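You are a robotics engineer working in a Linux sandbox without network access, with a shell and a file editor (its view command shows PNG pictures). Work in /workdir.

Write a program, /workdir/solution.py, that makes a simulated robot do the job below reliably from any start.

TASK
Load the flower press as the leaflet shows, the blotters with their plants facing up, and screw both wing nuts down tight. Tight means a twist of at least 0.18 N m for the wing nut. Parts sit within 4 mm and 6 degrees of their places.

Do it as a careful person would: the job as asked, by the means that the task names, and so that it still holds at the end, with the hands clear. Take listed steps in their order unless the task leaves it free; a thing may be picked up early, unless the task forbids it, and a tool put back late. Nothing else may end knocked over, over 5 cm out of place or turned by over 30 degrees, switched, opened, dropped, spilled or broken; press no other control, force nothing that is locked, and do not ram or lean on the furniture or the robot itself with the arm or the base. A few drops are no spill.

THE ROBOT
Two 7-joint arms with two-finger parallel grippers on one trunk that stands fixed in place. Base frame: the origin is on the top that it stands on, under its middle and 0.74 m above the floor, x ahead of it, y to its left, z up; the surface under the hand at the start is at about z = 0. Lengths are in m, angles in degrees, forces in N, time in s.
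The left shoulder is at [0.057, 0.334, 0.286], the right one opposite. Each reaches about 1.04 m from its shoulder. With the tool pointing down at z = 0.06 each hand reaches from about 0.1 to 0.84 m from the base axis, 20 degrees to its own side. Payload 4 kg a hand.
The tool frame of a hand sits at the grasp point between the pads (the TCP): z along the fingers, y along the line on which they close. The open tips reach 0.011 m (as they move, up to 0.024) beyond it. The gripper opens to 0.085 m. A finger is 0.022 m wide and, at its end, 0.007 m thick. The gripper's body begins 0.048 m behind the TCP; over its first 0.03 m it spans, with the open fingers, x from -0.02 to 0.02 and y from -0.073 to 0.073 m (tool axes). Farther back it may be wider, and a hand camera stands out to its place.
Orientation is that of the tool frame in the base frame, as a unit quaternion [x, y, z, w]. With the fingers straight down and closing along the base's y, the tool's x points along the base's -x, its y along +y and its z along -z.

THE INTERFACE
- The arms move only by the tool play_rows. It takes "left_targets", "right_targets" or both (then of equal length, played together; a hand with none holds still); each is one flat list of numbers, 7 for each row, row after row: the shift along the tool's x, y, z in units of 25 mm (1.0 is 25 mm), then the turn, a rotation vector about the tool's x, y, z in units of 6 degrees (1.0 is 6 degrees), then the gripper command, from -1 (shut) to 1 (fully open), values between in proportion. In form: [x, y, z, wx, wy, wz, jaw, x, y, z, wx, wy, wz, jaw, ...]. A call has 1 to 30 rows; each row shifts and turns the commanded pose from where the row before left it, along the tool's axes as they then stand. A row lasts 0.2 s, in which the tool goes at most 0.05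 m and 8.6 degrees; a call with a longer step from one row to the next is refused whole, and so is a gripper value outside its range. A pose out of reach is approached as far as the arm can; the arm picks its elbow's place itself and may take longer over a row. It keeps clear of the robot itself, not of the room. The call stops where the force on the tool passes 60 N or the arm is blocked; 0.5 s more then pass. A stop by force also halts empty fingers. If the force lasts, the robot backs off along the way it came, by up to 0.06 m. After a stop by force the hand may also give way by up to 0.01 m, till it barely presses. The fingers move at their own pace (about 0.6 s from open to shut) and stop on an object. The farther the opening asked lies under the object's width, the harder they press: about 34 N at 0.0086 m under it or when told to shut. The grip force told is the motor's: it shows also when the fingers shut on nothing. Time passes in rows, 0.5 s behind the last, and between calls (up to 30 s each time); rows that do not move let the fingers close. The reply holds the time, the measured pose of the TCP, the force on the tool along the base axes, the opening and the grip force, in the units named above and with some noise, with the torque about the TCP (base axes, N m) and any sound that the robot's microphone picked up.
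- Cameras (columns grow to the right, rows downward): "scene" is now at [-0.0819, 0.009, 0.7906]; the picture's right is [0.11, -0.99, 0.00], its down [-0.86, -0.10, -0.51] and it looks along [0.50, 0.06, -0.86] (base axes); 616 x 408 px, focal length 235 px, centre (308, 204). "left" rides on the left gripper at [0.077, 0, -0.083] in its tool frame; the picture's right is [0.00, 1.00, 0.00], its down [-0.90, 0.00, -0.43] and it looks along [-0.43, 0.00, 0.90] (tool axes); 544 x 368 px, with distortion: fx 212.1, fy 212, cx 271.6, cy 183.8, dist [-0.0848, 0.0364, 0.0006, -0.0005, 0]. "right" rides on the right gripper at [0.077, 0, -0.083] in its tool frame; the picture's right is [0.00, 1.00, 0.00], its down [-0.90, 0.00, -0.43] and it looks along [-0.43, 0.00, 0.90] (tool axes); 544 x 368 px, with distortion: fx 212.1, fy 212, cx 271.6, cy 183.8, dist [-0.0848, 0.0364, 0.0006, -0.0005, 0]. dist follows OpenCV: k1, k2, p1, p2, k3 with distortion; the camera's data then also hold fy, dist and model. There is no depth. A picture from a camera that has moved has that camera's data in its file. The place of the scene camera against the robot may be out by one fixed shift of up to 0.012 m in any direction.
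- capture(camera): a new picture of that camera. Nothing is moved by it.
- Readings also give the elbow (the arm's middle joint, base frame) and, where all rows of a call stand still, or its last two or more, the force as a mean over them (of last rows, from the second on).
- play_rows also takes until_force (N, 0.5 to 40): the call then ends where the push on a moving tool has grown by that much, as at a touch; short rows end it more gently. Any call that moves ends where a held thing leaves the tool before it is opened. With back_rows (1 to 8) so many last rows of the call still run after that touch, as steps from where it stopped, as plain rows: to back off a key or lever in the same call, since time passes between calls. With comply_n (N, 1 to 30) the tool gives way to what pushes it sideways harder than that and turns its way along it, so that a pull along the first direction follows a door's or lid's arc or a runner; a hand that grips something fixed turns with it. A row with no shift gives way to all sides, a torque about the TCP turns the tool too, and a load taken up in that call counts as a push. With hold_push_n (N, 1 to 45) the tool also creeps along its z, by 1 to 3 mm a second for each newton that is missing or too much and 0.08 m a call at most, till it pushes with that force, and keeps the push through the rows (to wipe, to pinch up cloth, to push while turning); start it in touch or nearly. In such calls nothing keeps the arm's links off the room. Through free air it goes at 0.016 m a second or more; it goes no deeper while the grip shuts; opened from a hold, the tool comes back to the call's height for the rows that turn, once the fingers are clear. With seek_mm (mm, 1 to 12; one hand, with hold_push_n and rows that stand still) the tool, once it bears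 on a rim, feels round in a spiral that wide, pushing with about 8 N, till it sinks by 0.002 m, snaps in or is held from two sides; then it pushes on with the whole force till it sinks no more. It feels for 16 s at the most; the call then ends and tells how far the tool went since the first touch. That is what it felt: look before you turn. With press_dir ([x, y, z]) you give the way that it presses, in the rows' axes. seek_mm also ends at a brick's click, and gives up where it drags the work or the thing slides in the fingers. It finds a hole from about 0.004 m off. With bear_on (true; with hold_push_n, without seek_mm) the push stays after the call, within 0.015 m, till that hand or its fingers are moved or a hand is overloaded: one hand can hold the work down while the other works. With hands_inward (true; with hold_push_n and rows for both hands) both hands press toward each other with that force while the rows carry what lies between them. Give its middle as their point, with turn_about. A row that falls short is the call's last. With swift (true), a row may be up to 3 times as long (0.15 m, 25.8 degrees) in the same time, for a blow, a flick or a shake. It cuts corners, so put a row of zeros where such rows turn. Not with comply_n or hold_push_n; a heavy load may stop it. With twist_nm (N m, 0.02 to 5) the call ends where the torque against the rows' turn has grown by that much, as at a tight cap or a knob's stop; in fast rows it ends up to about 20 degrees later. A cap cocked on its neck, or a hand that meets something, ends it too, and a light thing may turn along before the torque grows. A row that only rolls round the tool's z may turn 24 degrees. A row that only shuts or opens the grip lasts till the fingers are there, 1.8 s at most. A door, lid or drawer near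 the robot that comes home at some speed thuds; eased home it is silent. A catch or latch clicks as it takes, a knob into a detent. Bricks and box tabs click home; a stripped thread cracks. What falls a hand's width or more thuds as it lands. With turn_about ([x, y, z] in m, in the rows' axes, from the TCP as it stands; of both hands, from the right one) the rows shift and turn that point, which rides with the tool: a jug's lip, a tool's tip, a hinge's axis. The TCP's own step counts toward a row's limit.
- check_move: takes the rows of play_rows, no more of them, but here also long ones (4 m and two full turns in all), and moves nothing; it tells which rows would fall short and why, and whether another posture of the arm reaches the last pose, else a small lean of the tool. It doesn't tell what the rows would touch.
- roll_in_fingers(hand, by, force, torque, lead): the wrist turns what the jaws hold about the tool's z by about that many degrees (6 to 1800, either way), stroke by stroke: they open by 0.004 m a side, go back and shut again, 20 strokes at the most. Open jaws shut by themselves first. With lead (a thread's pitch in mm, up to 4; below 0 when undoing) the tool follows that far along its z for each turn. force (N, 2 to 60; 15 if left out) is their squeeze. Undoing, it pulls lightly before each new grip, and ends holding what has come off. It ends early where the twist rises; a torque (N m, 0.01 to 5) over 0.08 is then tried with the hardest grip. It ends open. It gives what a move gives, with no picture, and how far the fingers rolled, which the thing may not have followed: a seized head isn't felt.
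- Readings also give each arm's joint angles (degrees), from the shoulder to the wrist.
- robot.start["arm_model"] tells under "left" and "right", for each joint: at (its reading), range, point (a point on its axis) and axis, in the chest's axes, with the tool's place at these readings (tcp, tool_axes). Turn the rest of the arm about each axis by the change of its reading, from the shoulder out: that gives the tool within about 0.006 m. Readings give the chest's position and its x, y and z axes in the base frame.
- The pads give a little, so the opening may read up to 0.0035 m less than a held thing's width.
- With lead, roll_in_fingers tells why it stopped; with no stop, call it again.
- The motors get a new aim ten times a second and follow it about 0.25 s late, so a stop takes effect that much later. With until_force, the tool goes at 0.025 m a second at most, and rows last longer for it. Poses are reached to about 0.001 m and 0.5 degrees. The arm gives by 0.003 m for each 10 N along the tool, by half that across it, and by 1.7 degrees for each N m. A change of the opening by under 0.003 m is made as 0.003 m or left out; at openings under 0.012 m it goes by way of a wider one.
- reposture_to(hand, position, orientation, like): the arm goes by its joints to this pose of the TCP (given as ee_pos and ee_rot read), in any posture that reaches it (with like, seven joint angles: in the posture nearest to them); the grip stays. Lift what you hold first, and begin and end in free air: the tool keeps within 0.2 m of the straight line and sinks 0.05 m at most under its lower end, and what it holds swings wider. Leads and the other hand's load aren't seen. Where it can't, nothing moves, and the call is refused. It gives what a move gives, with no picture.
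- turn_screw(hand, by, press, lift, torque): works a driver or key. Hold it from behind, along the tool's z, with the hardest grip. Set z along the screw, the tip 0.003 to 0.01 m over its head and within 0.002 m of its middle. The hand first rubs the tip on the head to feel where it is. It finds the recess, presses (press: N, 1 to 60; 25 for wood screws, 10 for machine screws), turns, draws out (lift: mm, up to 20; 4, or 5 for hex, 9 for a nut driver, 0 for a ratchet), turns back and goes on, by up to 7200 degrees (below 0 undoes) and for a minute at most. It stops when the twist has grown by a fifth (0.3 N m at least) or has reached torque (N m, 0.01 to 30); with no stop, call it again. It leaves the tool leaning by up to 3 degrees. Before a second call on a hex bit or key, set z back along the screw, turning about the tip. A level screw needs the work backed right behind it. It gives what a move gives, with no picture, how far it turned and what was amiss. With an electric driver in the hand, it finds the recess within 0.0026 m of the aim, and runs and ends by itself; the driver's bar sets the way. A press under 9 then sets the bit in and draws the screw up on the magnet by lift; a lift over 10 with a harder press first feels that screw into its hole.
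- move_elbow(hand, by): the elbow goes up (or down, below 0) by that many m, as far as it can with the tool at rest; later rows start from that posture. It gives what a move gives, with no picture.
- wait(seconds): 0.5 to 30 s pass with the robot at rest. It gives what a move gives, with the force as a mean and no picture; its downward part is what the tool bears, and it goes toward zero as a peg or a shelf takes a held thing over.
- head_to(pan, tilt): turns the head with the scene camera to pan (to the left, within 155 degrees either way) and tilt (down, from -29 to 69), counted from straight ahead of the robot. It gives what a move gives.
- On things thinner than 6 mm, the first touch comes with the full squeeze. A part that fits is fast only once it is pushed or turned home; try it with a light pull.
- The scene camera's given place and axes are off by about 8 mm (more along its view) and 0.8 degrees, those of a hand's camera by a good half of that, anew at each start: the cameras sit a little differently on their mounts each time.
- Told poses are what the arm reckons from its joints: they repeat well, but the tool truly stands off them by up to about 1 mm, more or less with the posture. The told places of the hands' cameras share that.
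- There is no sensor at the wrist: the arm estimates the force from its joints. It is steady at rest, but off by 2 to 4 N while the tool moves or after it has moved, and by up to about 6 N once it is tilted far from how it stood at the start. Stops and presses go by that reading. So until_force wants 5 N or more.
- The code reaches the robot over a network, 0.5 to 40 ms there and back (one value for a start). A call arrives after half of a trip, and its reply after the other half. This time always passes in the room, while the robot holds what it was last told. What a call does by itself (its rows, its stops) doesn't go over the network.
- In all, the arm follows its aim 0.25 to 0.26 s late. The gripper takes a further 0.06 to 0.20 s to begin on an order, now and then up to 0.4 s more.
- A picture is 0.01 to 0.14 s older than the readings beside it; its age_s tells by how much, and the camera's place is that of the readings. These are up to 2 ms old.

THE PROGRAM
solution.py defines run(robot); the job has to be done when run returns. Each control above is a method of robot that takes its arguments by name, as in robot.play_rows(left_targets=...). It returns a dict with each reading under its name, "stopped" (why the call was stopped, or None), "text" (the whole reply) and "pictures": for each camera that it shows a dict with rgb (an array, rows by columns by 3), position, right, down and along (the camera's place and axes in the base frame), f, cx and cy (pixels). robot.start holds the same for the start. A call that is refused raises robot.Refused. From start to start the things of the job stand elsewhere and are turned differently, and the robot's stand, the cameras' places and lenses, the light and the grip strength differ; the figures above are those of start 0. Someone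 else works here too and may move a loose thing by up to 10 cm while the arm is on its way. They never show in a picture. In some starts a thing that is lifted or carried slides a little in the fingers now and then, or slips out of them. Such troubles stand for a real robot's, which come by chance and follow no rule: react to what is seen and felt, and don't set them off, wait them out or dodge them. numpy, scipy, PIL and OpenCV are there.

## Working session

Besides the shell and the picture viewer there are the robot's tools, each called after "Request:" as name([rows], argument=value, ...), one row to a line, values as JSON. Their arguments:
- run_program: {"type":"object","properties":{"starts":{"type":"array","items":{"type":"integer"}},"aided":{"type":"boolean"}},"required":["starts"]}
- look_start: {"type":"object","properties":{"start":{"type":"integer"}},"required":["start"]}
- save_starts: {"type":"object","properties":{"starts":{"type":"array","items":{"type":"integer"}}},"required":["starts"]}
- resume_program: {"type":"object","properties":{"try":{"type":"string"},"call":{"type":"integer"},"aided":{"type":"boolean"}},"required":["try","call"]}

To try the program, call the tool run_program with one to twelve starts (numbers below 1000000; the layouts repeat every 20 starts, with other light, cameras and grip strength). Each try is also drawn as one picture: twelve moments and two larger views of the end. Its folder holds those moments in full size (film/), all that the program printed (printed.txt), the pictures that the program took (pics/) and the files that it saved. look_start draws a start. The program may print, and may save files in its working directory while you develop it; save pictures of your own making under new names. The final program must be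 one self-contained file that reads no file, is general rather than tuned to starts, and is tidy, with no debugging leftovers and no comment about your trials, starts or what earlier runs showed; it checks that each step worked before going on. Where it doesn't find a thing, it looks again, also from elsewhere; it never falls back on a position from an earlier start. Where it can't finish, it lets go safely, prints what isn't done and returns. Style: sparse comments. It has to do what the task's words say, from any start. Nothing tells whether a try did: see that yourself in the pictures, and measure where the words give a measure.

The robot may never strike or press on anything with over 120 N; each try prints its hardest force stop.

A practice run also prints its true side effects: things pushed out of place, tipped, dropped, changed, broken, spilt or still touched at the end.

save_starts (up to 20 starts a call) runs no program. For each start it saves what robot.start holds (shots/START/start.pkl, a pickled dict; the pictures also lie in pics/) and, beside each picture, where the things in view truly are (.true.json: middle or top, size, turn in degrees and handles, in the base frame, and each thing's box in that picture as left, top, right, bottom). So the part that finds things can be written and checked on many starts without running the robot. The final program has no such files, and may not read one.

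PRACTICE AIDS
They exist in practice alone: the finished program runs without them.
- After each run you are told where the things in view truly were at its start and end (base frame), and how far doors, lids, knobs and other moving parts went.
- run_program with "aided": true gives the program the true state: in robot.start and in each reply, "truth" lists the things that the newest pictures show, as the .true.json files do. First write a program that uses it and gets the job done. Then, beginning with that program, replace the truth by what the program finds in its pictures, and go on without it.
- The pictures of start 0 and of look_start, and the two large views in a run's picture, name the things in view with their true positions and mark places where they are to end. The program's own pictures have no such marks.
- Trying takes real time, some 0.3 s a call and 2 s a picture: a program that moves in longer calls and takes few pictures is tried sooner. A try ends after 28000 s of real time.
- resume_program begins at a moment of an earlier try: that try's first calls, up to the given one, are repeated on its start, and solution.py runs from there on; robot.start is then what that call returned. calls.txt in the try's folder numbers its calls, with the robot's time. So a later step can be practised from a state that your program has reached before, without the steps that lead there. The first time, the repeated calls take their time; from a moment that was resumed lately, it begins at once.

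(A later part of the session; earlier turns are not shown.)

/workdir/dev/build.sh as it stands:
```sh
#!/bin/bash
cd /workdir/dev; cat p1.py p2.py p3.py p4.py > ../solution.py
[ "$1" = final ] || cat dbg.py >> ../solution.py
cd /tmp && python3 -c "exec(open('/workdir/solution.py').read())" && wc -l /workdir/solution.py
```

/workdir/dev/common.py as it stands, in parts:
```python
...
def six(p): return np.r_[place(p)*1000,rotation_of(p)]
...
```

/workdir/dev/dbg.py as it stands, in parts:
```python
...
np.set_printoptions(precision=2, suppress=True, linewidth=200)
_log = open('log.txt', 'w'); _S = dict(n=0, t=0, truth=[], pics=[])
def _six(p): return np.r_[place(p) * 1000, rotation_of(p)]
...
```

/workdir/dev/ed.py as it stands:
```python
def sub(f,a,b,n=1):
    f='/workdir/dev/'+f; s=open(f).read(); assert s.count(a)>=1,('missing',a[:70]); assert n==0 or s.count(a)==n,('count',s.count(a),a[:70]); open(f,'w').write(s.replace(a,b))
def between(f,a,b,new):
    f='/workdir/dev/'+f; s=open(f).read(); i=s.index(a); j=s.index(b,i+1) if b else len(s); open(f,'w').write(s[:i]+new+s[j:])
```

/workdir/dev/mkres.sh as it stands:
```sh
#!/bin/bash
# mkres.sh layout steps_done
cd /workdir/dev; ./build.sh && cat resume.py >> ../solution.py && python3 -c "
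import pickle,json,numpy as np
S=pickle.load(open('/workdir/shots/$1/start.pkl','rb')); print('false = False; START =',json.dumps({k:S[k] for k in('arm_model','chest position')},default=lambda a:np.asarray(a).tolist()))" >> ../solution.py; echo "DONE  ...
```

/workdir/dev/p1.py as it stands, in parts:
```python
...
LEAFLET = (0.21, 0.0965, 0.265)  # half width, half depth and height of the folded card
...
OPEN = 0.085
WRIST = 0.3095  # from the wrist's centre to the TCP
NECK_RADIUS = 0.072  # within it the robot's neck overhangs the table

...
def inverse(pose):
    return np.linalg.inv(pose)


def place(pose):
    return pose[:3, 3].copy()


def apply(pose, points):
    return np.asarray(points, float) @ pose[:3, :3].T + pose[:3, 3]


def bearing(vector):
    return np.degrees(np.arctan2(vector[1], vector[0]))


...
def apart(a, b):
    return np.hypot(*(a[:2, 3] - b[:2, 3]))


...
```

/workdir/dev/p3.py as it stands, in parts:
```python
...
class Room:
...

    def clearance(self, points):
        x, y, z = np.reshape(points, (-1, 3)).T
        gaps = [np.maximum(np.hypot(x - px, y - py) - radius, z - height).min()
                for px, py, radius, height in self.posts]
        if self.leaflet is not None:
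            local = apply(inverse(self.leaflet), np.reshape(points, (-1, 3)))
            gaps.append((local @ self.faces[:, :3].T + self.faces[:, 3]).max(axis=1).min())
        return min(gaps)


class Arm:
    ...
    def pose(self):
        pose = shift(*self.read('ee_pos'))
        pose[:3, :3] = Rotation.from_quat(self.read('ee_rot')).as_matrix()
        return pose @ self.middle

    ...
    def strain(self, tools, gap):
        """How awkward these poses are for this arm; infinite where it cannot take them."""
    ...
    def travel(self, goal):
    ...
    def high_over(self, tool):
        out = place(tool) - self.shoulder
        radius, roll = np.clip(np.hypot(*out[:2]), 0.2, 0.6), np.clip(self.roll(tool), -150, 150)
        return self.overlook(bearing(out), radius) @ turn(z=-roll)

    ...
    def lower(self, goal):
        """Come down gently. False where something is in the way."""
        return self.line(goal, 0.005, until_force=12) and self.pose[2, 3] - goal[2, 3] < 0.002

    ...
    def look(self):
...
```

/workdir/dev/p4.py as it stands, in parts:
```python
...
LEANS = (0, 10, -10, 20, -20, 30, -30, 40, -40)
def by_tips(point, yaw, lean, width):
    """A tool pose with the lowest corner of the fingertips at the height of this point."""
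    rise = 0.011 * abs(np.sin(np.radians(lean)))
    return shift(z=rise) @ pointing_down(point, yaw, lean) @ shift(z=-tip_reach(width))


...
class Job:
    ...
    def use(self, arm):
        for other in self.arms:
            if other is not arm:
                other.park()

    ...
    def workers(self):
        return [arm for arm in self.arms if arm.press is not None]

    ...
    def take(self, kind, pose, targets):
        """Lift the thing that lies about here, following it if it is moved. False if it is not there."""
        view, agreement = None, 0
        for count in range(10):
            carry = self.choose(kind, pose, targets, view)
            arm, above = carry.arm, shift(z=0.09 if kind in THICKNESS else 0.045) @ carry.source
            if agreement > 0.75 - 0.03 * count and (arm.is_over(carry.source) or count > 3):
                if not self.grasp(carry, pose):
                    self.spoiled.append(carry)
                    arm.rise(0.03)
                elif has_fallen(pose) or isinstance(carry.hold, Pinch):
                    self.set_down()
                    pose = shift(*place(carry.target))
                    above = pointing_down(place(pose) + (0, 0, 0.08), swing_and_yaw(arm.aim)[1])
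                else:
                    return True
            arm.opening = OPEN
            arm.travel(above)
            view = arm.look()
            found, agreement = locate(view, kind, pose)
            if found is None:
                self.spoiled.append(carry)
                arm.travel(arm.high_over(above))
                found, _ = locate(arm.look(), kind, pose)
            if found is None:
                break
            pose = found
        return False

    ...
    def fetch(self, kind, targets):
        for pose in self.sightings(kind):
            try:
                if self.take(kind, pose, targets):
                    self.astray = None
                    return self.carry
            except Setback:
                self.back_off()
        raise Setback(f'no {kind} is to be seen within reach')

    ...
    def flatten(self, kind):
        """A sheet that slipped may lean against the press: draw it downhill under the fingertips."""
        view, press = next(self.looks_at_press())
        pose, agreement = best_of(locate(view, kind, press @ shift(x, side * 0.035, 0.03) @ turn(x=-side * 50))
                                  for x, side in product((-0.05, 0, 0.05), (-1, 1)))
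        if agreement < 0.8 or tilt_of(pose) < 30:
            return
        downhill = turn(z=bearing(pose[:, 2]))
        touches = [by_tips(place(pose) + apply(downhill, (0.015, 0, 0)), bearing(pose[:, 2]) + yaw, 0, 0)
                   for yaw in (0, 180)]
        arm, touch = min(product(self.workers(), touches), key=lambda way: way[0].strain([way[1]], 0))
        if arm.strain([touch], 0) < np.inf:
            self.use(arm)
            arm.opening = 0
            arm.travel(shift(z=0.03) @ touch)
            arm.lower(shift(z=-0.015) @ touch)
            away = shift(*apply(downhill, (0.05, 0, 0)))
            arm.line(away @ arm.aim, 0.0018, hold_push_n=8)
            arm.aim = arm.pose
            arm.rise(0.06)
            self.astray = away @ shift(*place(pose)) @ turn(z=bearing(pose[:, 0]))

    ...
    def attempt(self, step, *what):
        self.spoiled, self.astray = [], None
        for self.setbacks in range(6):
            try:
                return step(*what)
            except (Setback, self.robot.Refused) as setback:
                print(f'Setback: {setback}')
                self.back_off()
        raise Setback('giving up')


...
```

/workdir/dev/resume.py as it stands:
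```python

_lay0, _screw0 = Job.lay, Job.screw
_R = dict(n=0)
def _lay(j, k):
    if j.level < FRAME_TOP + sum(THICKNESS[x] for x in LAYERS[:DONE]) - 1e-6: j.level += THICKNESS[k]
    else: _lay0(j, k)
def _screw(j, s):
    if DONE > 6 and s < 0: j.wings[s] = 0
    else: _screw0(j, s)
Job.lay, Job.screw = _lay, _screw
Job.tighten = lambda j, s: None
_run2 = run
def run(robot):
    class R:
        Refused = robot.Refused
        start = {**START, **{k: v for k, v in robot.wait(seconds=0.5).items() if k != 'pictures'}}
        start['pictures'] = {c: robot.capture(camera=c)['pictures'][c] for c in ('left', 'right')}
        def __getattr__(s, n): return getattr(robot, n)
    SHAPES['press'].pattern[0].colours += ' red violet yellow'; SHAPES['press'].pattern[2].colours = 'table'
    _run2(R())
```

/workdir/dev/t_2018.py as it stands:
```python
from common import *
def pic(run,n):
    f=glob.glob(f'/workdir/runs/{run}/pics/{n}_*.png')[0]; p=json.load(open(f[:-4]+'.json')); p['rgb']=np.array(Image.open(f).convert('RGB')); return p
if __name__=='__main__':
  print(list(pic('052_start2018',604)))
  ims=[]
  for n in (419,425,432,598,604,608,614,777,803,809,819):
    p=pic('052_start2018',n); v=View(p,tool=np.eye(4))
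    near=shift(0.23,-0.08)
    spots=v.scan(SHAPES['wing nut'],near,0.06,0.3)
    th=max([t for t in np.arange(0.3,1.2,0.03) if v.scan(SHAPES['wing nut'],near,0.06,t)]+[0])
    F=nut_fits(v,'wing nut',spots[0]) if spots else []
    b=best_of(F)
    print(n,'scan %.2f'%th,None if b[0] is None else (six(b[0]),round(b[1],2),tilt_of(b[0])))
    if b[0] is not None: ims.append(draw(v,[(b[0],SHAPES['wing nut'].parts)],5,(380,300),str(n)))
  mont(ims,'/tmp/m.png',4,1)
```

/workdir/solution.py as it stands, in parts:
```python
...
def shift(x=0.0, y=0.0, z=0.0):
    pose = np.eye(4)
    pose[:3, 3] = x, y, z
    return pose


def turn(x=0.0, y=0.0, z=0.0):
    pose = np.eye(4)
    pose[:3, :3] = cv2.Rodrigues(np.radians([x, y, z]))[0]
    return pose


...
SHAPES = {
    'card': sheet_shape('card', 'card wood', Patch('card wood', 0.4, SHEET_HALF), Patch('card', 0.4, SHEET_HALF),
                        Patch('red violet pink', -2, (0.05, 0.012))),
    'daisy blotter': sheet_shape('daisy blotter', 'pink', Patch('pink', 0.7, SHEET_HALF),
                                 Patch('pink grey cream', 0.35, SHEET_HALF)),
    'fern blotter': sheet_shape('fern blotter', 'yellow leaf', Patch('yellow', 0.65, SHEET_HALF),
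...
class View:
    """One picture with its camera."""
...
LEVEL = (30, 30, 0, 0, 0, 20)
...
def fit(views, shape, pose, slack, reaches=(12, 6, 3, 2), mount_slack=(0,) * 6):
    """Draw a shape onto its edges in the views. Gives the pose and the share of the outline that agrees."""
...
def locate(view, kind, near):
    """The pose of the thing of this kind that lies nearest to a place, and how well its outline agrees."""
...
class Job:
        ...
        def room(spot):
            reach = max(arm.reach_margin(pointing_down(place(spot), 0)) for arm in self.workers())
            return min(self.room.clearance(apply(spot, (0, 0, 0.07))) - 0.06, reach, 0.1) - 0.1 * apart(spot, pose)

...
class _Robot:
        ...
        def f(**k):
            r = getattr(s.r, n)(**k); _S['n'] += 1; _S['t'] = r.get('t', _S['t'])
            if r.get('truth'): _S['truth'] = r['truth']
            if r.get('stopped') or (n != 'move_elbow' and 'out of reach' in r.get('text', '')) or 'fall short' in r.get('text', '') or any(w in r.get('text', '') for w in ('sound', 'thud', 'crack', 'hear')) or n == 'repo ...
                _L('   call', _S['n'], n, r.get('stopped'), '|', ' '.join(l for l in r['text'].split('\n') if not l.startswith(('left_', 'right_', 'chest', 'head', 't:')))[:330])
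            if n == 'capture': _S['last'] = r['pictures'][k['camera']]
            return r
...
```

Request:
resume_program(try="053_start3010", call=329, aided=true)

```text
start 3010: the program ran to its end; ended at 1841 s after 1100 calls; force stops 0; side effects: none; picture: runs/054_start3010/film.png
truly, at the start (base frame, m): corrugated card middle [0.189, 0.721, 0.016], turned -97.0 degrees; daisy blotter middle [0.24, 0.199, 0.016], turned -83.0 degrees; corrugated card middle [0.329, 0.21, 0.016], turned -83.0 degrees; fern blotter middle [0.278, 0.71, 0.016], turned -97.0 degrees; corrugated card middle [0.15, 0.187, 0.016], turned -83.0 degrees; press top board middle [0.446, 0.727, 0.016], turned 166.0 degrees; wing nut middle [0.224, 0.33, 0.009], turned 17.0 degrees; wing nut middle [0.125, 0.563, 0.009], turned 165.0 degrees; round mold tube middle [0.35, -0.02, 0.038], turned -90.0 degrees; six-sided mold tube middle [0.245, 0.02, 0.038], turned -98.0 degrees; sheet rest middle [0.278, 0.71, 0.007], turned -97.0 degrees; square mold tube middle [0.255, -0.065, 0.038], turned -78.0 degrees; sheet rest middle [0.24, 0.199, 0.007], turned -83.0 degrees; ark mast middle [0.05, 1.075, 0.068], turned -90.0 degrees; candle mold leaflet middle [0.544, -0.255, 0.133], turned -90.0 degrees; press bottom board middle [0.28, 0.46, 0.032], turned -90.0 degrees
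truly, at the end (base frame, m): corrugated card middle [0.282, 0.46, 0.033], turned -90.0 degrees; fern blotter middle [0.28, 0.459, 0.029], turned -90.0 degrees; corrugated card middle [0.279, 0.459, 0.026], turned 90.0 degrees; press top board middle [0.243, 0.482, 0.03], turned -90.0 degrees; wing nut middle [0.224, 0.33, 0.009], turned 17.0 degrees
Setback: the press and its leaflet are not to be seen
Setback: the press and its leaflet are not to be seen
Setback: the press and its leaflet are not to be seen
Setback: the press and its leaflet are not to be seen
Setback: the press and its leaflet are not to be seen
Setback: the press and its leaflet are not to be seen
Not done: find the press; lay the card (layer 1); lay the daisy blotter (layer 2); lay the card (layer 3); lay the fern blotter (layer 4); lay the card (layer 5); lay the top board (layer 6); screw down the first wing nut; screw down the second wing nut
t 1840.6 calls 1097 pics 216
```

```bash
cd /workdir/dev && ./L 054_start3010 'calibrated|push|lower|locate|SETBACK|grasp |on_top|Error' 220 | grep -v choose | head -30
```

```text
 420.2 calibrated left 0.56 None [0. 0. 0. 0. 0. 0.] leaflet (555.5 407.0 0.0 yaw -91.9 tilt 0.0)
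 420.2 calibrated right 0.56 None [0. 0. 0. 0. 0. 0.] leaflet (555.5 407.0 0.0 yaw -91.9 tilt 0.0)
 447.9 calibrated left 0.6 None [0. 0. 0. 0. 0. 0.] leaflet (553.3 413.9 0.0 yaw -92.1 tilt 0.0)
 447.9 calibrated right 0.6 None [0. 0. 0. 0. 0. 0.] leaflet (553.3 413.9 0.0 yaw -92.1 tilt 0.0)
 476.4 calibrated left 0.61 None [0. 0. 0. 0. 0. 0.] leaflet (529.0 358.3 0.0 yaw -91.7 tilt 0.0)
 476.4 calibrated right 0.61 None [0. 0. 0. 0. 0. 0.] leaflet (529.0 358.3 0.0 yaw -91.7 tilt 0.0)
 506.2 calibrated left 0.62 None [0. 0. 0. 0. 0. 0.] leaflet (531.5 410.1 0.0 yaw -91.8 tilt 0.0)
 506.2 calibrated right 0.62 None [0. 0. 0. 0. 0. 0.] leaflet (531.5 410.1 0.0 yaw -91.8 tilt 0.0)
 535.1 calibrated left 0.55 None [0. 0. 0. 0. 0. 0.] leaflet (540.1 645.4 0.0 yaw -91.8 tilt 0.0)
 535.1 calibrated right 0.55 None [0. 0. 0. 0. 0. 0.] leaflet (540.1 645.4 0.0 yaw -91.8 tilt 0.0)
 573.0 calibrated left 0.62 None [0. 0. 0. 0. 0. 0.] leaflet (531.0 408.2 0.0 yaw -92.0 tilt 0.0)
 573.0 calibrated right 0.62 None [0. 0. 0. 0. 0. 0.] leaflet (531.0 408.2 0.0 yaw -92.0 tilt 0.0)
 657.2 calibrated left 0.58 None [0. 0. 0. 0. 0. 0.] leaflet (555.4 406.8 0.0 yaw -91.9 tilt 0.0)
 657.2 calibrated right 0.58 None [0. 0. 0. 0. 0. 0.] leaflet (555.4 406.8 0.0 yaw -91.9 tilt 0.0)
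 685.2 calibrated left 0.58 None [0. 0. 0. 0. 0. 0.] leaflet (553.3 413.9 0.0 yaw -91.9 tilt 0.0)
 685.2 calibrated right 0.58 None [0. 0. 0. 0. 0. 0.] leaflet (553.3 413.9 0.0 yaw -91.9 tilt 0.0)
 714.3 calibrated left 0.61 None [0. 0. 0. 0. 0. 0.] leaflet (531.8 422.7 0.0 yaw -91.8 tilt 0.0)
 714.3 calibrated right 0.61 None [0. 0. 0. 0. 0. 0.] leaflet (531.8 422.7 0.0 yaw -91.8 tilt 0.0)
 744.7 calibrated left 0.62 None [0. 0. 0. 0. 0. 0.] leaflet (531.5 410.1 0.0 yaw -92.0 tilt 0.0)
 744.7 calibrated right 0.62 None [0. 0. 0. 0. 0. 0.] leaflet (531.5 410.1 0.0 yaw -92.0 tilt 0.0)
 773.4 calibrated left 0.56 None [0. 0. 0. 0. 0. 0.] leaflet (532.4 408.0 0.0 yaw -91.9 tilt 0.0)
 773.4 calibrated right 0.56 None [0. 0. 0. 0. 0. 0.] leaflet (532.4 408.0 0.0 yaw -91.9 tilt 0.0)
 814.0 calibrated left 0.59 None [0. 0. 0. 0. 0. 0.] leaflet (531.3 408.7 0.0 yaw -92.0 tilt 0.0)
 814.0 calibrated right 0.59 None [0. 0. 0. 0. 0. 0.] leaflet (531.3 408.7 0.0 yaw -92.0 tilt 0.0)
 907.1 calibrated left 0.59 None [0. 0. 0. 0. 0. 0.] leaflet (555.4 406.8 0.0 yaw -91.9 tilt 0.0)
 907.1 calibrated right 0.59 None [0. 0. 0. 0. 0. 0.] leaflet (555.4 406.8 0.0 yaw -91.9 tilt 0.0)
 935.0 calibrated left 0.56 None [0. 0. 0. 0. 0. 0.] leaflet (553.1 414.1 0.0 yaw -91.8 tilt 0.0)
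 935.0 calibrated right 0.56 None [0. 0. 0. 0. 0. 0.] leaflet (553.1 414.1 0.0 yaw -91.8 tilt 0.0)
 963.5 calibrated left 0.61 None [0. 0. 0. 0. 0. 0.] leaflet (530.2 352.9 0.0 yaw -91.6 tilt 0.0)
 963.5 calibrated right 0.61 None [0. 0. 0. 0. 0. 0.] leaflet (530.2 352.9 0.0 yaw -91.6 tilt 0.0)
```

```bash
cd /workdir/dev && cat > mkcal.py <<'E'
from t_2018 import *
run=sys.argv[1]; press=shift(*eval(sys.argv[2]))@turn(z=float(sys.argv[3])); out={}
for side in ('left','right'):
    N=sorted(int(f.split('/')[-1].split('_')[0]) for f in glob.glob(f'/workdir/runs/{run}/pics/*_{side}.png'))[1:5]
    V=[View(pic(run,'%03d'%n),tool=np.eye(4)) for n in N]
    p,q=fit(V,SHAPES['press'],press,LEVEL,(20,10,5,3,2),(8,8,8,0.7,0.7,0.7)); out[side]=(p.tolist(),V[0].mount.tolist()); print('#',N,q,six(p))
print('CAL =',out); print('LEAF =',sys.argv[4])
print('''
def _fp(j):
    for a in j.arms: a.press, a.mount = map(np.array, CAL[a.side]); j.room.press = a.press
    j.room.leaflet = shift(*LEAF[:2]) @ turn(z=LEAF[2])
Job.find_press = _fp
_l1 = Job.lay
def _l2(j, k):
    j.setbacks = max(j.setbacks, 1)
    _l1(j, k)
Job.lay = _l2; Job.screw = lambda j, s: None''')
E
python3 mkcal.py 053_start3010 '(0.28,0.46)' -90 '(0.532,0.408,-92)' > cal3010.py; grep '#' cal3010.py; ./mkres.sh 10 5; cat cal3010.py >> ../solution.py
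```

```text
# [21, 27, 33, 39] 0.8853730370584502 [278.44 460.83   0.     0.     0.   -89.83]
# [434, 438, 443, 447] 0.515046086602047 [275.34 459.27   0.     0.     0.   -89.9 ]
1456 /workdir/solution.py
```

Request:
resume_program(try="053_start3010", call=329, aided=true)

```text
start 3010: the program ran to its end; ended at 394 s after 15 calls; force stops 0; side effects: none; picture: runs/055_start3010/film.png
truly, at the start (base frame, m): corrugated card middle [0.189, 0.721, 0.016], turned -97.0 degrees; daisy blotter middle [0.24, 0.199, 0.016], turned -83.0 degrees; corrugated card middle [0.329, 0.21, 0.016], turned -83.0 degrees; fern blotter middle [0.278, 0.71, 0.016], turned -97.0 degrees; corrugated card middle [0.15, 0.187, 0.016], turned -83.0 degrees; press top board middle [0.446, 0.727, 0.016], turned 166.0 degrees; wing nut middle [0.224, 0.33, 0.009], turned 17.0 degrees; wing nut middle [0.125, 0.563, 0.009], turned 165.0 degrees; round mold tube middle [0.35, -0.02, 0.038], turned -90.0 degrees; six-sided mold tube middle [0.245, 0.02, 0.038], turned -98.0 degrees; sheet rest middle [0.278, 0.71, 0.007], turned -97.0 degrees; square mold tube middle [0.255, -0.065, 0.038], turned -78.0 degrees; sheet rest middle [0.24, 0.199, 0.007], turned -83.0 degrees; ark mast middle [0.05, 1.075, 0.068], turned -90.0 degrees; candle mold leaflet middle [0.544, -0.255, 0.133], turned -90.0 degrees; press bottom board middle [0.28, 0.46, 0.032], turned -90.0 degrees
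truly, at the end (base frame, m): corrugated card middle [0.282, 0.46, 0.033], turned -90.0 degrees; fern blotter middle [0.28, 0.459, 0.029], turned -90.0 degrees; press top board middle [0.243, 0.482, 0.03], turned -90.0 degrees; wing nut middle [0.224, 0.33, 0.009], turned 17.0 degrees; wing nut middle [0.125, 0.563, 0.009], turned 165.0 degrees; press bottom board middle [0.28, 0.46, 0.032], turned -90.0 degrees; flower press leaflet middle [0.535, 0.411, 0.133], turned -92.0 degrees; sheet rest middle [0.278, 0.709, 0.007], turned -97.0 degrees; sheet rest middle [0.24, 0.199, 0.007], turned -83.0 degrees
~~~~~^^^^^^^^^^^^^^^
  File "solution.py", line 1405, in w
    try: r = f(*a, **k)
             ~^^^^^^^^^
  File "solution.py", line 1369, in attempt
    return step(*what)
  File "solution.py", line 1491, in _l2
    _l1(j, k)
    ~~~^^^^^^
  File "solution.py", line 1462, in _lay
    else: _lay0(j, k)
          ~~~~~^^^^^^
  File "solution.py", line 1405, in w
    try: r = f(*a, **k)
             ~^^^^^^^^^
  File "solution.py", line 1246, in lay
    if not (self.setbacks and self.on_top(kind)):
                              ~~~~~~~~~~~^^^^^^
  File "solution.py", line 1407, in w
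    if after: after(r, *a, **k)
              ~~~~~^^^^^^^^^^^^
  File "solution.py", line 1442, in <lambda>
    _wrap(Job, 'on_top', after=lambda r, j, k: _L('  on_top', k, r, 'q %.2f' % _S['fit'][0][1]))
                                                                               ~~^^^^^^^
KeyError: 'fit'

t 393.6 calls 12 pics 2
```

```bash
cd /workdir/dev && ./L 055_start3010 'push|lower|locate|SETBACK|grasp |on_top|Error' 200 | grep -v choose | head -18
```

```text
 if not (self.setbacks and self.on_top(kind)):
 _wrap(Job, 'on_top', after=lambda r, j, k: _L(' on_top', k, r, 'q %.2f' % _S['fit'][0][1]))
KeyError: 'fit'
```

```bash
cd /workdir/dev && sed -i "s/_S = dict(n=0, t=0,/_S = dict(fit=((None, 0),), n=0, t=0,/" dbg.py && sed -i 's/for a in j.arms: a.press/for a in j.arms[:1]: a.press/' cal3010.py; ./mkres.sh 10 5; cat cal3010.py >> ../solution.py
```

```text
1456 /workdir/solution.py
```

Request:
resume_program(try="053_start3010", call=329, aided=true)

```text
start 3010: the program ran to its end; ended at 1859 s after 704 calls; force stops 1, the hardest at 84 N; side effects: none; picture: runs/056_start3010/film.png
truly, at the start (base frame, m): corrugated card middle [0.189, 0.721, 0.016], turned -97.0 degrees; daisy blotter middle [0.24, 0.199, 0.016], turned -83.0 degrees; corrugated card middle [0.329, 0.21, 0.016], turned -83.0 degrees; fern blotter middle [0.278, 0.71, 0.016], turned -97.0 degrees; corrugated card middle [0.15, 0.187, 0.016], turned -83.0 degrees; press top board middle [0.446, 0.727, 0.016], turned 166.0 degrees; wing nut middle [0.224, 0.33, 0.009], turned 17.0 degrees; wing nut middle [0.125, 0.563, 0.009], turned 165.0 degrees; round mold tube middle [0.35, -0.02, 0.038], turned -90.0 degrees; six-sided mold tube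 middle [0.245, 0.02, 0.038], turned -98.0 degrees; sheet rest middle [0.278, 0.71, 0.007], turned -97.0 degrees; square mold tube middle [0.255, -0.065, 0.038], turned -78.0 degrees; sheet rest middle [0.24, 0.199, 0.007], turned -83.0 degrees; ark mast middle [0.05, 1.075, 0.068], turned -90.0 degrees; candle mold leaflet middle [0.544, -0.255, 0.133], turned -90.0 degrees; press bottom board middle [0.28, 0.46, 0.032], turned -90.0 degrees
truly, at the end (base frame, m): corrugated card middle [0.282, 0.46, 0.033], turned -90.0 degrees; corrugated card middle [0.28, 0.46, 0.019], turned 90.0 degrees; fern blotter middle [0.28, 0.459, 0.029], turned -90.0 degrees; corrugated card middle [0.279, 0.459, 0.026], turned 90.0 degrees; press top board middle [0.243, 0.482, 0.03], turned -90.0 degrees; wing nut middle [0.224, 0.33, 0.009], turned 17.0 degrees; wing nut middle [0.125, 0.563, 0.009], turned 165.0 degrees; sheet rest middle [0.278, 0.709, 0.007], turned -97.0 degrees; press bottom board middle [0.28, 0.46, 0.032], turned -90.0 degrees
Setback: no top board is to be seen within reach
Setback: no top board is to be seen within reach
Setback: no top board is to be seen within reach
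Setback: no top board is to be seen within reach
Setback: no top board is to be seen within reach
Setback: no top board is to be seen within reach
Not done: lay the top board (layer 6); screw down the first wing nut; screw down the second wing nut
t 1859.1 calls 701 pics 134
```

```bash
cd /workdir/dev && ./L 056_start3010 'push|lower|locate|SETBACK|grasp |on_top|Error' 200 | grep -v choose | head -18
```

```text
 393.6 on_top top board False q 0.00
 396.2 locate top board (239.2 481.0 33.0 yaw -89.8 tilt 49.5) q 0.99 TRUE board [0.243, 0.482, 0.03] yaw -90.0 tilt 50 z [0.005, 0.054]
 396.2 locate top board None q 0.00 
 396.2 locate top board (239.3 480.9 33.3 yaw -89.9 tilt 49.6) q 0.99 TRUE board [0.243, 0.482, 0.03] yaw -90.0 tilt 50 z [0.005, 0.054]
 396.2 locate top board None q 0.00 
 396.2 locate top board None q 0.00 
 396.2 locate top board None q 0.00 
 441.5 locate top board None q 0.00 
 450.3 locate top board (239.3 481.9 33.1 yaw 90.2 tilt 48.5) q 0.99 TRUE board [0.243, 0.482, 0.03] yaw -90.0 tilt 50 z [0.005, 0.054]
 450.3 SETBACK in take the top board is out of reach
 461.7 locate top board (239.3 480.3 31.8 yaw 90.2 tilt 49.0) q 0.95 TRUE board [0.243, 0.482, 0.03] yaw -90.0 tilt 50 z [0.005, 0.054]
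 461.7 SETBACK in take the top board is out of reach
 551.8 SETBACK in lay no top board is to be seen within reach
 576.0 on_top top board False q 0.48
 578.7 locate top board (236.7 483.5 31.9 yaw -90.1 tilt 49.1) q 0.98 TRUE board [0.243, 0.482, 0.03] yaw -90.0 tilt 50 z [0.005, 0.054]
 578.7 locate top board None q 0.00 
 578.7 locate top board (236.7 483.6 31.6 yaw -90.2 tilt 49.0) q 0.98 TRUE board [0.243, 0.482, 0.03] yaw -90.0 tilt 50 z [0.005, 0.054]
 578.7 locate top board None q 0.00 
```

```bash
cd /workdir/dev && ./S 056_start3010 396.3 450.3 260 | head -12; echo; grep -n -B6 -A3 -E 'passed|84' ../runs/056_start3010/log.txt | grep -B6 -A3 -E 'call [0-9]+ [a-z_]+ stopped' | cut -c1-260 | head -24; grep -cE ' push ' ../runs/056_start3010/log.txt
```

```text
 433.2 choose left for (263.5 485.6 26.0 yaw 90.0 tilt 0.0) grasp (263.5 485.6 35.3 yaw 90.0 lean 0.0) roll 53 give roll 59 cost 0.0 Hold
 441.5 look 4 left (262.7 485.5 126.2 yaw 90.1 lean 0.2) gap 0.085 call 29 
 441.5 locate top board None q 0.00 
 450.3 look 5 left (262.5 485.1 330.3 yaw 90.1 lean 0.3) gap 0.085 call 33 
 450.3 locate top board (239.3 481.9 33.1 yaw 90.2 tilt 48.5) q 0.99 TRUE board [0.243, 0.482, 0.03] yaw -90.0 tilt 50 z [0.005, 0.054]
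 450.3 SETBACK in choose the top board is out of reach
 450.3 SETBACK in take the top board is out of reach
 450.3 BACK OFF

190-1169.4   look 77 left (406.9 198.0 330.0 yaw -138.1 lean 0.1) gap 0.085 j [-1.0, 10.1, -26.1, 92.2, 4.6, 78.6, 112.4] call 387 
191-1169.4   locate top board (457.2 314.4 36.3 yaw 89.4 tilt 4.9) q 0.65 TRUE flower press leaflet [0.535, 0.411, 0.133] yaw -92.0 tilt 0 z [0.0, 0.265]
192-1169.4   SETBACK in choose the top board is out of reach
193-1169.4   SETBACK in take the top board is out of reach
194-1169.4 BACK OFF
195-1169.4   choose left for (730.1 520.4 26.0 yaw 30.0 tilt 0.0) grasp (719.7 514.4 35.3 yaw 30.0 lean 0.0) roll 14 give roll 62 cost 0.2 Hold
196:1180.2    call 390 play_rows stopped in row 28 (left hand): the force on the tool passed its limit at 84 N (the readings are from after the stop); the commanded pose is now the measured one | left joints allow a turn about the tool's z of: [190.0, -170.0] 
197:1180.2   SETBACK in take stopped in row 28 (left hand): the force on the tool passed its limit at 84 N (the readings are from after the stop); the commanded pose is now the measured one
198-1180.2 BACK OFF
199-1189.6   look 78 left (350.4 134.0 329.8 yaw -34.3 lean 0.2) gap 0.085 j [26.2, 6.2, -8.4, 95.8, 0.8, 78.2, -0.5] call 395 
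0
```

```bash
cd /workdir/dev && python3 - <<'E'
from ed import *
sub('p4.py','''        touches = [by_tips(place(pose) + apply(downhill, (0.015, 0, 0)), bearing(pose[:, 2]) + yaw, 0, 0)
                   for yaw in (0, 180)]
        arm, touch = min(product(self.workers(), touches), key=lambda way: way[0].strain([way[1]], 0))
        if arm.strain([touch], 0) < np.inf:
            self.use(arm)
            arm.opening = 0
            arm.travel(shift(z=0.03) @ touch)
            arm.lower(shift(z=-0.015) @ touch)
            away = shift(*apply(downhill, (0.05, 0, 0)))
''','''        away, options = shift(*apply(downhill, (0.05, 0, 0))), []
        for arm, yaw, lean in product(self.workers(), (0, 180), LEANS):
            touch = by_tips(place(pose) + apply(downhill, (0.015, 0, 0)), bearing(pose[:, 2]) + yaw, lean, 0)
            options.append((arm.strain([touch, shift(z=-0.01) @ away @ touch], 0) + abs(lean) / 10, arm, touch))
        cost, arm, touch = min(options, key=lambda option: option[0])
        if cost < np.inf:
            self.use(arm)
            arm.opening = 0
            arm.travel(shift(z=0.03) @ touch)
            arm.lower(shift(z=-0.015) @ touch)
''')
between('p4.py','''            arm.opening = OPEN
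            arm.travel(above)
''','''            pose = found
''','''            arm.opening, found = OPEN, None
            if count or apart(pose, self.room.press) < WORK_RADIUS:
                arm.travel(above)
                view = arm.look()
                found, agreement = locate(view, kind, pose)
            if found is None:
                arm.travel(arm.high_over(above))
                found, _ = locate(arm.look(), kind, pose)
                if count or found is None:
                    self.spoiled.append(carry)
            if found is None:
                break
''')
sub('p4.py','''                if self.take(kind, pose, targets):
''','''                if not self.room.is_behind_leaflet(pose) and self.take(kind, pose, targets):
''')
sub('p3.py','''    def clearance(self, points):
        x, y, z''','''    def is_behind_leaflet(self, pose):
        return self.leaflet is not None and (inverse(self.leaflet) @ pose)[1, 3] > LEAFLET[1]

    def clearance(self, points):
        x, y, z''')
sub('p1.py','''NECK_RADIUS =''','''WORK_RADIUS = 0.4  # round the press; farther out a place is first looked at from high up
NECK_RADIUS =''')
E
./mkres.sh 10 5; cat cal3010.py >> ../solution.py; sed -i 's/for self.setbacks in range(6)/for self.setbacks in range(2)/' ../solution.py
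```

```text
1463 /workdir/solution.py
```

Request:
resume_program(try="053_start3010", call=329, aided=true)

```text
start 3010: the program ran to its end; ended at 808 s after 225 calls; force stops 0; side effects: none; picture: runs/057_start3010/film.png
truly, at the start (base frame, m): corrugated card middle [0.189, 0.721, 0.016], turned -97.0 degrees; daisy blotter middle [0.24, 0.199, 0.016], turned -83.0 degrees; corrugated card middle [0.329, 0.21, 0.016], turned -83.0 degrees; fern blotter middle [0.278, 0.71, 0.016], turned -97.0 degrees; corrugated card middle [0.15, 0.187, 0.016], turned -83.0 degrees; press top board middle [0.446, 0.727, 0.016], turned 166.0 degrees; wing nut middle [0.224, 0.33, 0.009], turned 17.0 degrees; wing nut middle [0.125, 0.563, 0.009], turned 165.0 degrees; round mold tube middle [0.35, -0.02, 0.038], turned -90.0 degrees; six-sided mold tube middle [0.245, 0.02, 0.038], turned -98.0 degrees; sheet rest middle [0.278, 0.71, 0.007], turned -97.0 degrees; square mold tube middle [0.255, -0.065, 0.038], turned -78.0 degrees; sheet rest middle [0.24, 0.199, 0.007], turned -83.0 degrees; ark mast middle [0.05, 1.075, 0.068], turned -90.0 degrees; candle mold leaflet middle [0.544, -0.255, 0.133], turned -90.0 degrees; press bottom board middle [0.28, 0.46, 0.032], turned -90.0 degrees
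truly, at the end (base frame, m): corrugated card middle [0.282, 0.46, 0.033], turned -90.0 degrees; corrugated card middle [0.28, 0.46, 0.019], turned 90.0 degrees; fern blotter middle [0.281, 0.459, 0.029], turned -90.0 degrees; corrugated card middle [0.28, 0.459, 0.026], turned 90.0 degrees; press top board middle [0.244, 0.482, 0.03], turned -90.0 degrees; wing nut middle [0.224, 0.33, 0.009], turned 17.0 degrees; wing nut middle [0.125, 0.563, 0.009], turned 165.0 degrees; sheet rest middle [0.278, 0.709, 0.007], turned -97.0 degrees; press bottom board middle [0.281, 0.46, 0.032], turned -90.0 degrees
Setback: no top board is to be seen within reach
Setback: no top board is to be seen within reach
Not done: lay the top board (layer 6); screw down the first wing nut; screw down the second wing nut
t 808.0 calls 222 pics 42
```

```bash
cd /workdir/dev && ./L 057_start3010 'push|lower|locate.*TRUE|SETBACK|grasp |on_top|Error' 200 | grep -v choose | head -18
```

```text
 393.6 on_top top board False q 0.00
 396.2 locate top board (239.3 481.0 33.0 yaw -89.9 tilt 49.5) q 0.99 TRUE board [0.243, 0.482, 0.03] yaw -90.0 tilt 50 z [0.005, 0.054]
 396.2 locate top board (239.3 480.9 33.4 yaw -89.9 tilt 49.7) q 0.99 TRUE board [0.243, 0.482, 0.03] yaw -90.0 tilt 50 z [0.005, 0.054]
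 425.1 lower False (230.5 480.8 52.1 yaw -0.3 lean 20.0) miss [-4.5 0.24 -6.65 0.31 -0.04 0.03] F [-2.8, -0.7, -0.2]
 431.2 push True (171.6 480.8 26.4 yaw -0.2 lean 19.7) [1.8, -2.1, 3.7] t: 431.2 left_ee_pos: [0.1716, 0.4808, 0.0264] left_ee_rot: [0.985, -0.002, -0.171, -0.002] left_wrist_force: [1.8, -2.1, 3.7] l
 470.9 locate top board (239.6 482.1 31.0 yaw 90.5 tilt 49.4) q 0.98 TRUE board [0.244, 0.482, 0.03] yaw -90.0 tilt 51 z [0.005, 0.055]
 470.9 SETBACK in take the top board is out of reach
 488.7 locate top board (239.8 481.2 31.8 yaw 90.3 tilt 49.3) q 0.98 TRUE board [0.244, 0.482, 0.03] yaw -90.0 tilt 51 z [0.005, 0.055]
 488.7 SETBACK in take the top board is out of reach
 575.4 SETBACK in lay no top board is to be seen within reach
 598.3 on_top top board False q 0.60
 601.0 locate top board (237.2 483.9 31.8 yaw -90.1 tilt 49.9) q 0.94 TRUE board [0.244, 0.482, 0.03] yaw -90.0 tilt 51 z [0.005, 0.055]
 601.0 locate top board (237.3 483.6 32.3 yaw -90.1 tilt 50.0) q 0.98 TRUE board [0.244, 0.482, 0.03] yaw -90.0 tilt 51 z [0.005, 0.055]
 631.8 lower False (229.1 482.9 50.4 yaw 0.9 lean 20.0) miss [-3.66 0.59 -5.94 -0.1 -0.04 -0.08] F [-2.9, -1.6, 1.0]
 637.9 push True (172.6 482.4 26.4 yaw 1.0 lean 19.5) [3.6, -0.7, 6.7] t: 637.9 left_ee_pos: [0.1726, 0.4824, 0.0264] left_ee_rot: [0.986, 0.009, -0.169, 0.002] left_wrist_force: [3.6, -0.7, 6.7] left
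 693.0 locate top board (239.4 481.4 30.5 yaw 90.6 tilt 49.5) q 0.96 TRUE board [0.244, 0.482, 0.03] yaw -90.0 tilt 51 z [0.005, 0.055]
 693.0 SETBACK in take the top board is out of reach
 711.8 locate top board (239.8 481.7 33.6 yaw 90.3 tilt 50.2) q 0.96 TRUE board [0.244, 0.482, 0.03] yaw -90.0 tilt 51 z [0.005, 0.055]
```

```bash
cd /workdir/dev && cp final_v3.py ../solution.py && ls && cat build.sh && wc -l p*.py && diff <(cat p1.py p2.py p3.py p4.py) final_v3.py
```

```text
L
S
T
a.png
b.png
base0.py
base1.py
build.sh
cal.pkl
cal3010.py
chaos.py
col.py
collect.py
common.py
dbg.py
e1.py
e2.py
e3.py
e4.py
e5.py
e6.py
e7.py
e8.py
ed.py
fake.py
final_v1.py
final_v2.py
final_v3.py
gaps.py
kin0.py
meas.py
mkcal.py
mknut.sh
mkres.sh
mont.py
multi.py
nuttest.py
nuttest2.py
p1.py
p2.py
p2_old.py
p3.py
p3_old.py
p4.py
p4_old.py
p4_v3.py
probe.py
reach.py
resume.py
sc0.png
sc1.png
sc2.png
sc3.png
sc4.png
show.py
showdata.py
slide.py
stats.py
strip.py
t_2018.py
t_ask.py
t_bolt.py
t_cal.py
t_cover.py
t_crowd.py
t_dims.py
t_exp.py
t_fit.py
t_foot.py
t_hole.py
t_hue.py
t_leaf.py
t_lean.py
t_light.py
t_near.py
t_neck.py
t_nut.py
t_sc2.py
t_sc3.py
t_scan.py
t_seat.py
t_spot.py
t_top.py
t_top2.py
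t_top3.py
t_top_collect.py
t_wing.py
t_wing2.py
t_wing3.py
tab.py
zoom.py
#!/bin/bash
cd /workdir/dev; cat p1.py p2.py p3.py p4.py > ../solution.py
[ "$1" = final ] || cat dbg.py >> ../solution.py
cd /tmp && python3 -c "exec(open('/workdir/solution.py').read())" && wc -l /workdir/solution.py
   140 p1.py
   386 p2.py
   306 p2_old.py
   264 p3.py
   240 p3_old.py
   607 p4.py
   401 p4_old.py
   580 p4_v3.py
    19 probe.py
  2943 total
33d32
< WORK_RADIUS = 0.4  # round the press; farther out a place is first looked at from high up
544,546d542
<     def is_behind_leaflet(self, pose):
<         return self.leaflet is not None and (inverse(self.leaflet) @ pose)[1, 3] > LEAFLET[1]
< 
1058,1062c1054,1057
<             arm.opening, found = OPEN, None
<             if count or apart(pose, self.room.press) < WORK_RADIUS:
<                 arm.travel(above)
<                 view = arm.look()
<                 found, agreement = locate(view, kind, pose)
---
>             arm.opening = OPEN
>             arm.travel(above)
>             view = arm.look()
>             found, agreement = locate(view, kind, pose)
1063a1059
>                 self.spoiled.append(carry)
1066,1067d1061
<                 if count or found is None:
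<                     self.spoiled.append(carry)
1132c1126
<                 if not self.room.is_behind_leaflet(pose) and self.take(kind, pose, targets):
---
>                 if self.take(kind, pose, targets):
1229,1251d1222
<     def flatten(self, kind):
<         """A sheet that slipped may lean against the press: draw it downhill under the fingertips."""
<         view, press = next(self.looks_at_press())
<         pose, agreement = best_of(locate(view, kind, press @ shift(x, side * 0.035, 0.03) @ turn(x=-side * 50))
<                                   for x, side in product((-0.05, 0, 0.05), (-1, 1)))
<         if agreement < 0.8 or tilt_of(pose) < 30:
<             return
<         downhill = turn(z=bearing(pose[:, 2]))
<         away, options = shift(*apply(downhill, (0.05, 0, 0))), []
<         for arm, yaw, lean in product(self.workers(), (0, 180), LEANS):
<             touch = by_tips(place(pose) + apply(downhill, (0.015, 0, 0)), bearing(pose[:, 2]) + yaw, lean, 0)
<             options.append((arm.strain([touch, shift(z=-0.01) @ away @ touch], 0) + abs(lean) / 10, arm, touch))
<         cost, arm, touch = min(options, key=lambda option: option[0])
<         if cost < np.inf:
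<             self.use(arm)
<             arm.opening = 0
<             arm.travel(shift(z=0.03) @ touch)
<             arm.lower(shift(z=-0.015) @ touch)
<             arm.line(away @ arm.aim, 0.0018, hold_push_n=8)
<             arm.aim = arm.pose
<             arm.rise(0.06)
<             self.astray = away @ shift(*place(pose)) @ turn(z=bearing(pose[:, 0]))
< 
1254,1255d1224
<             if self.setbacks:
<                 self.flatten(kind)
```

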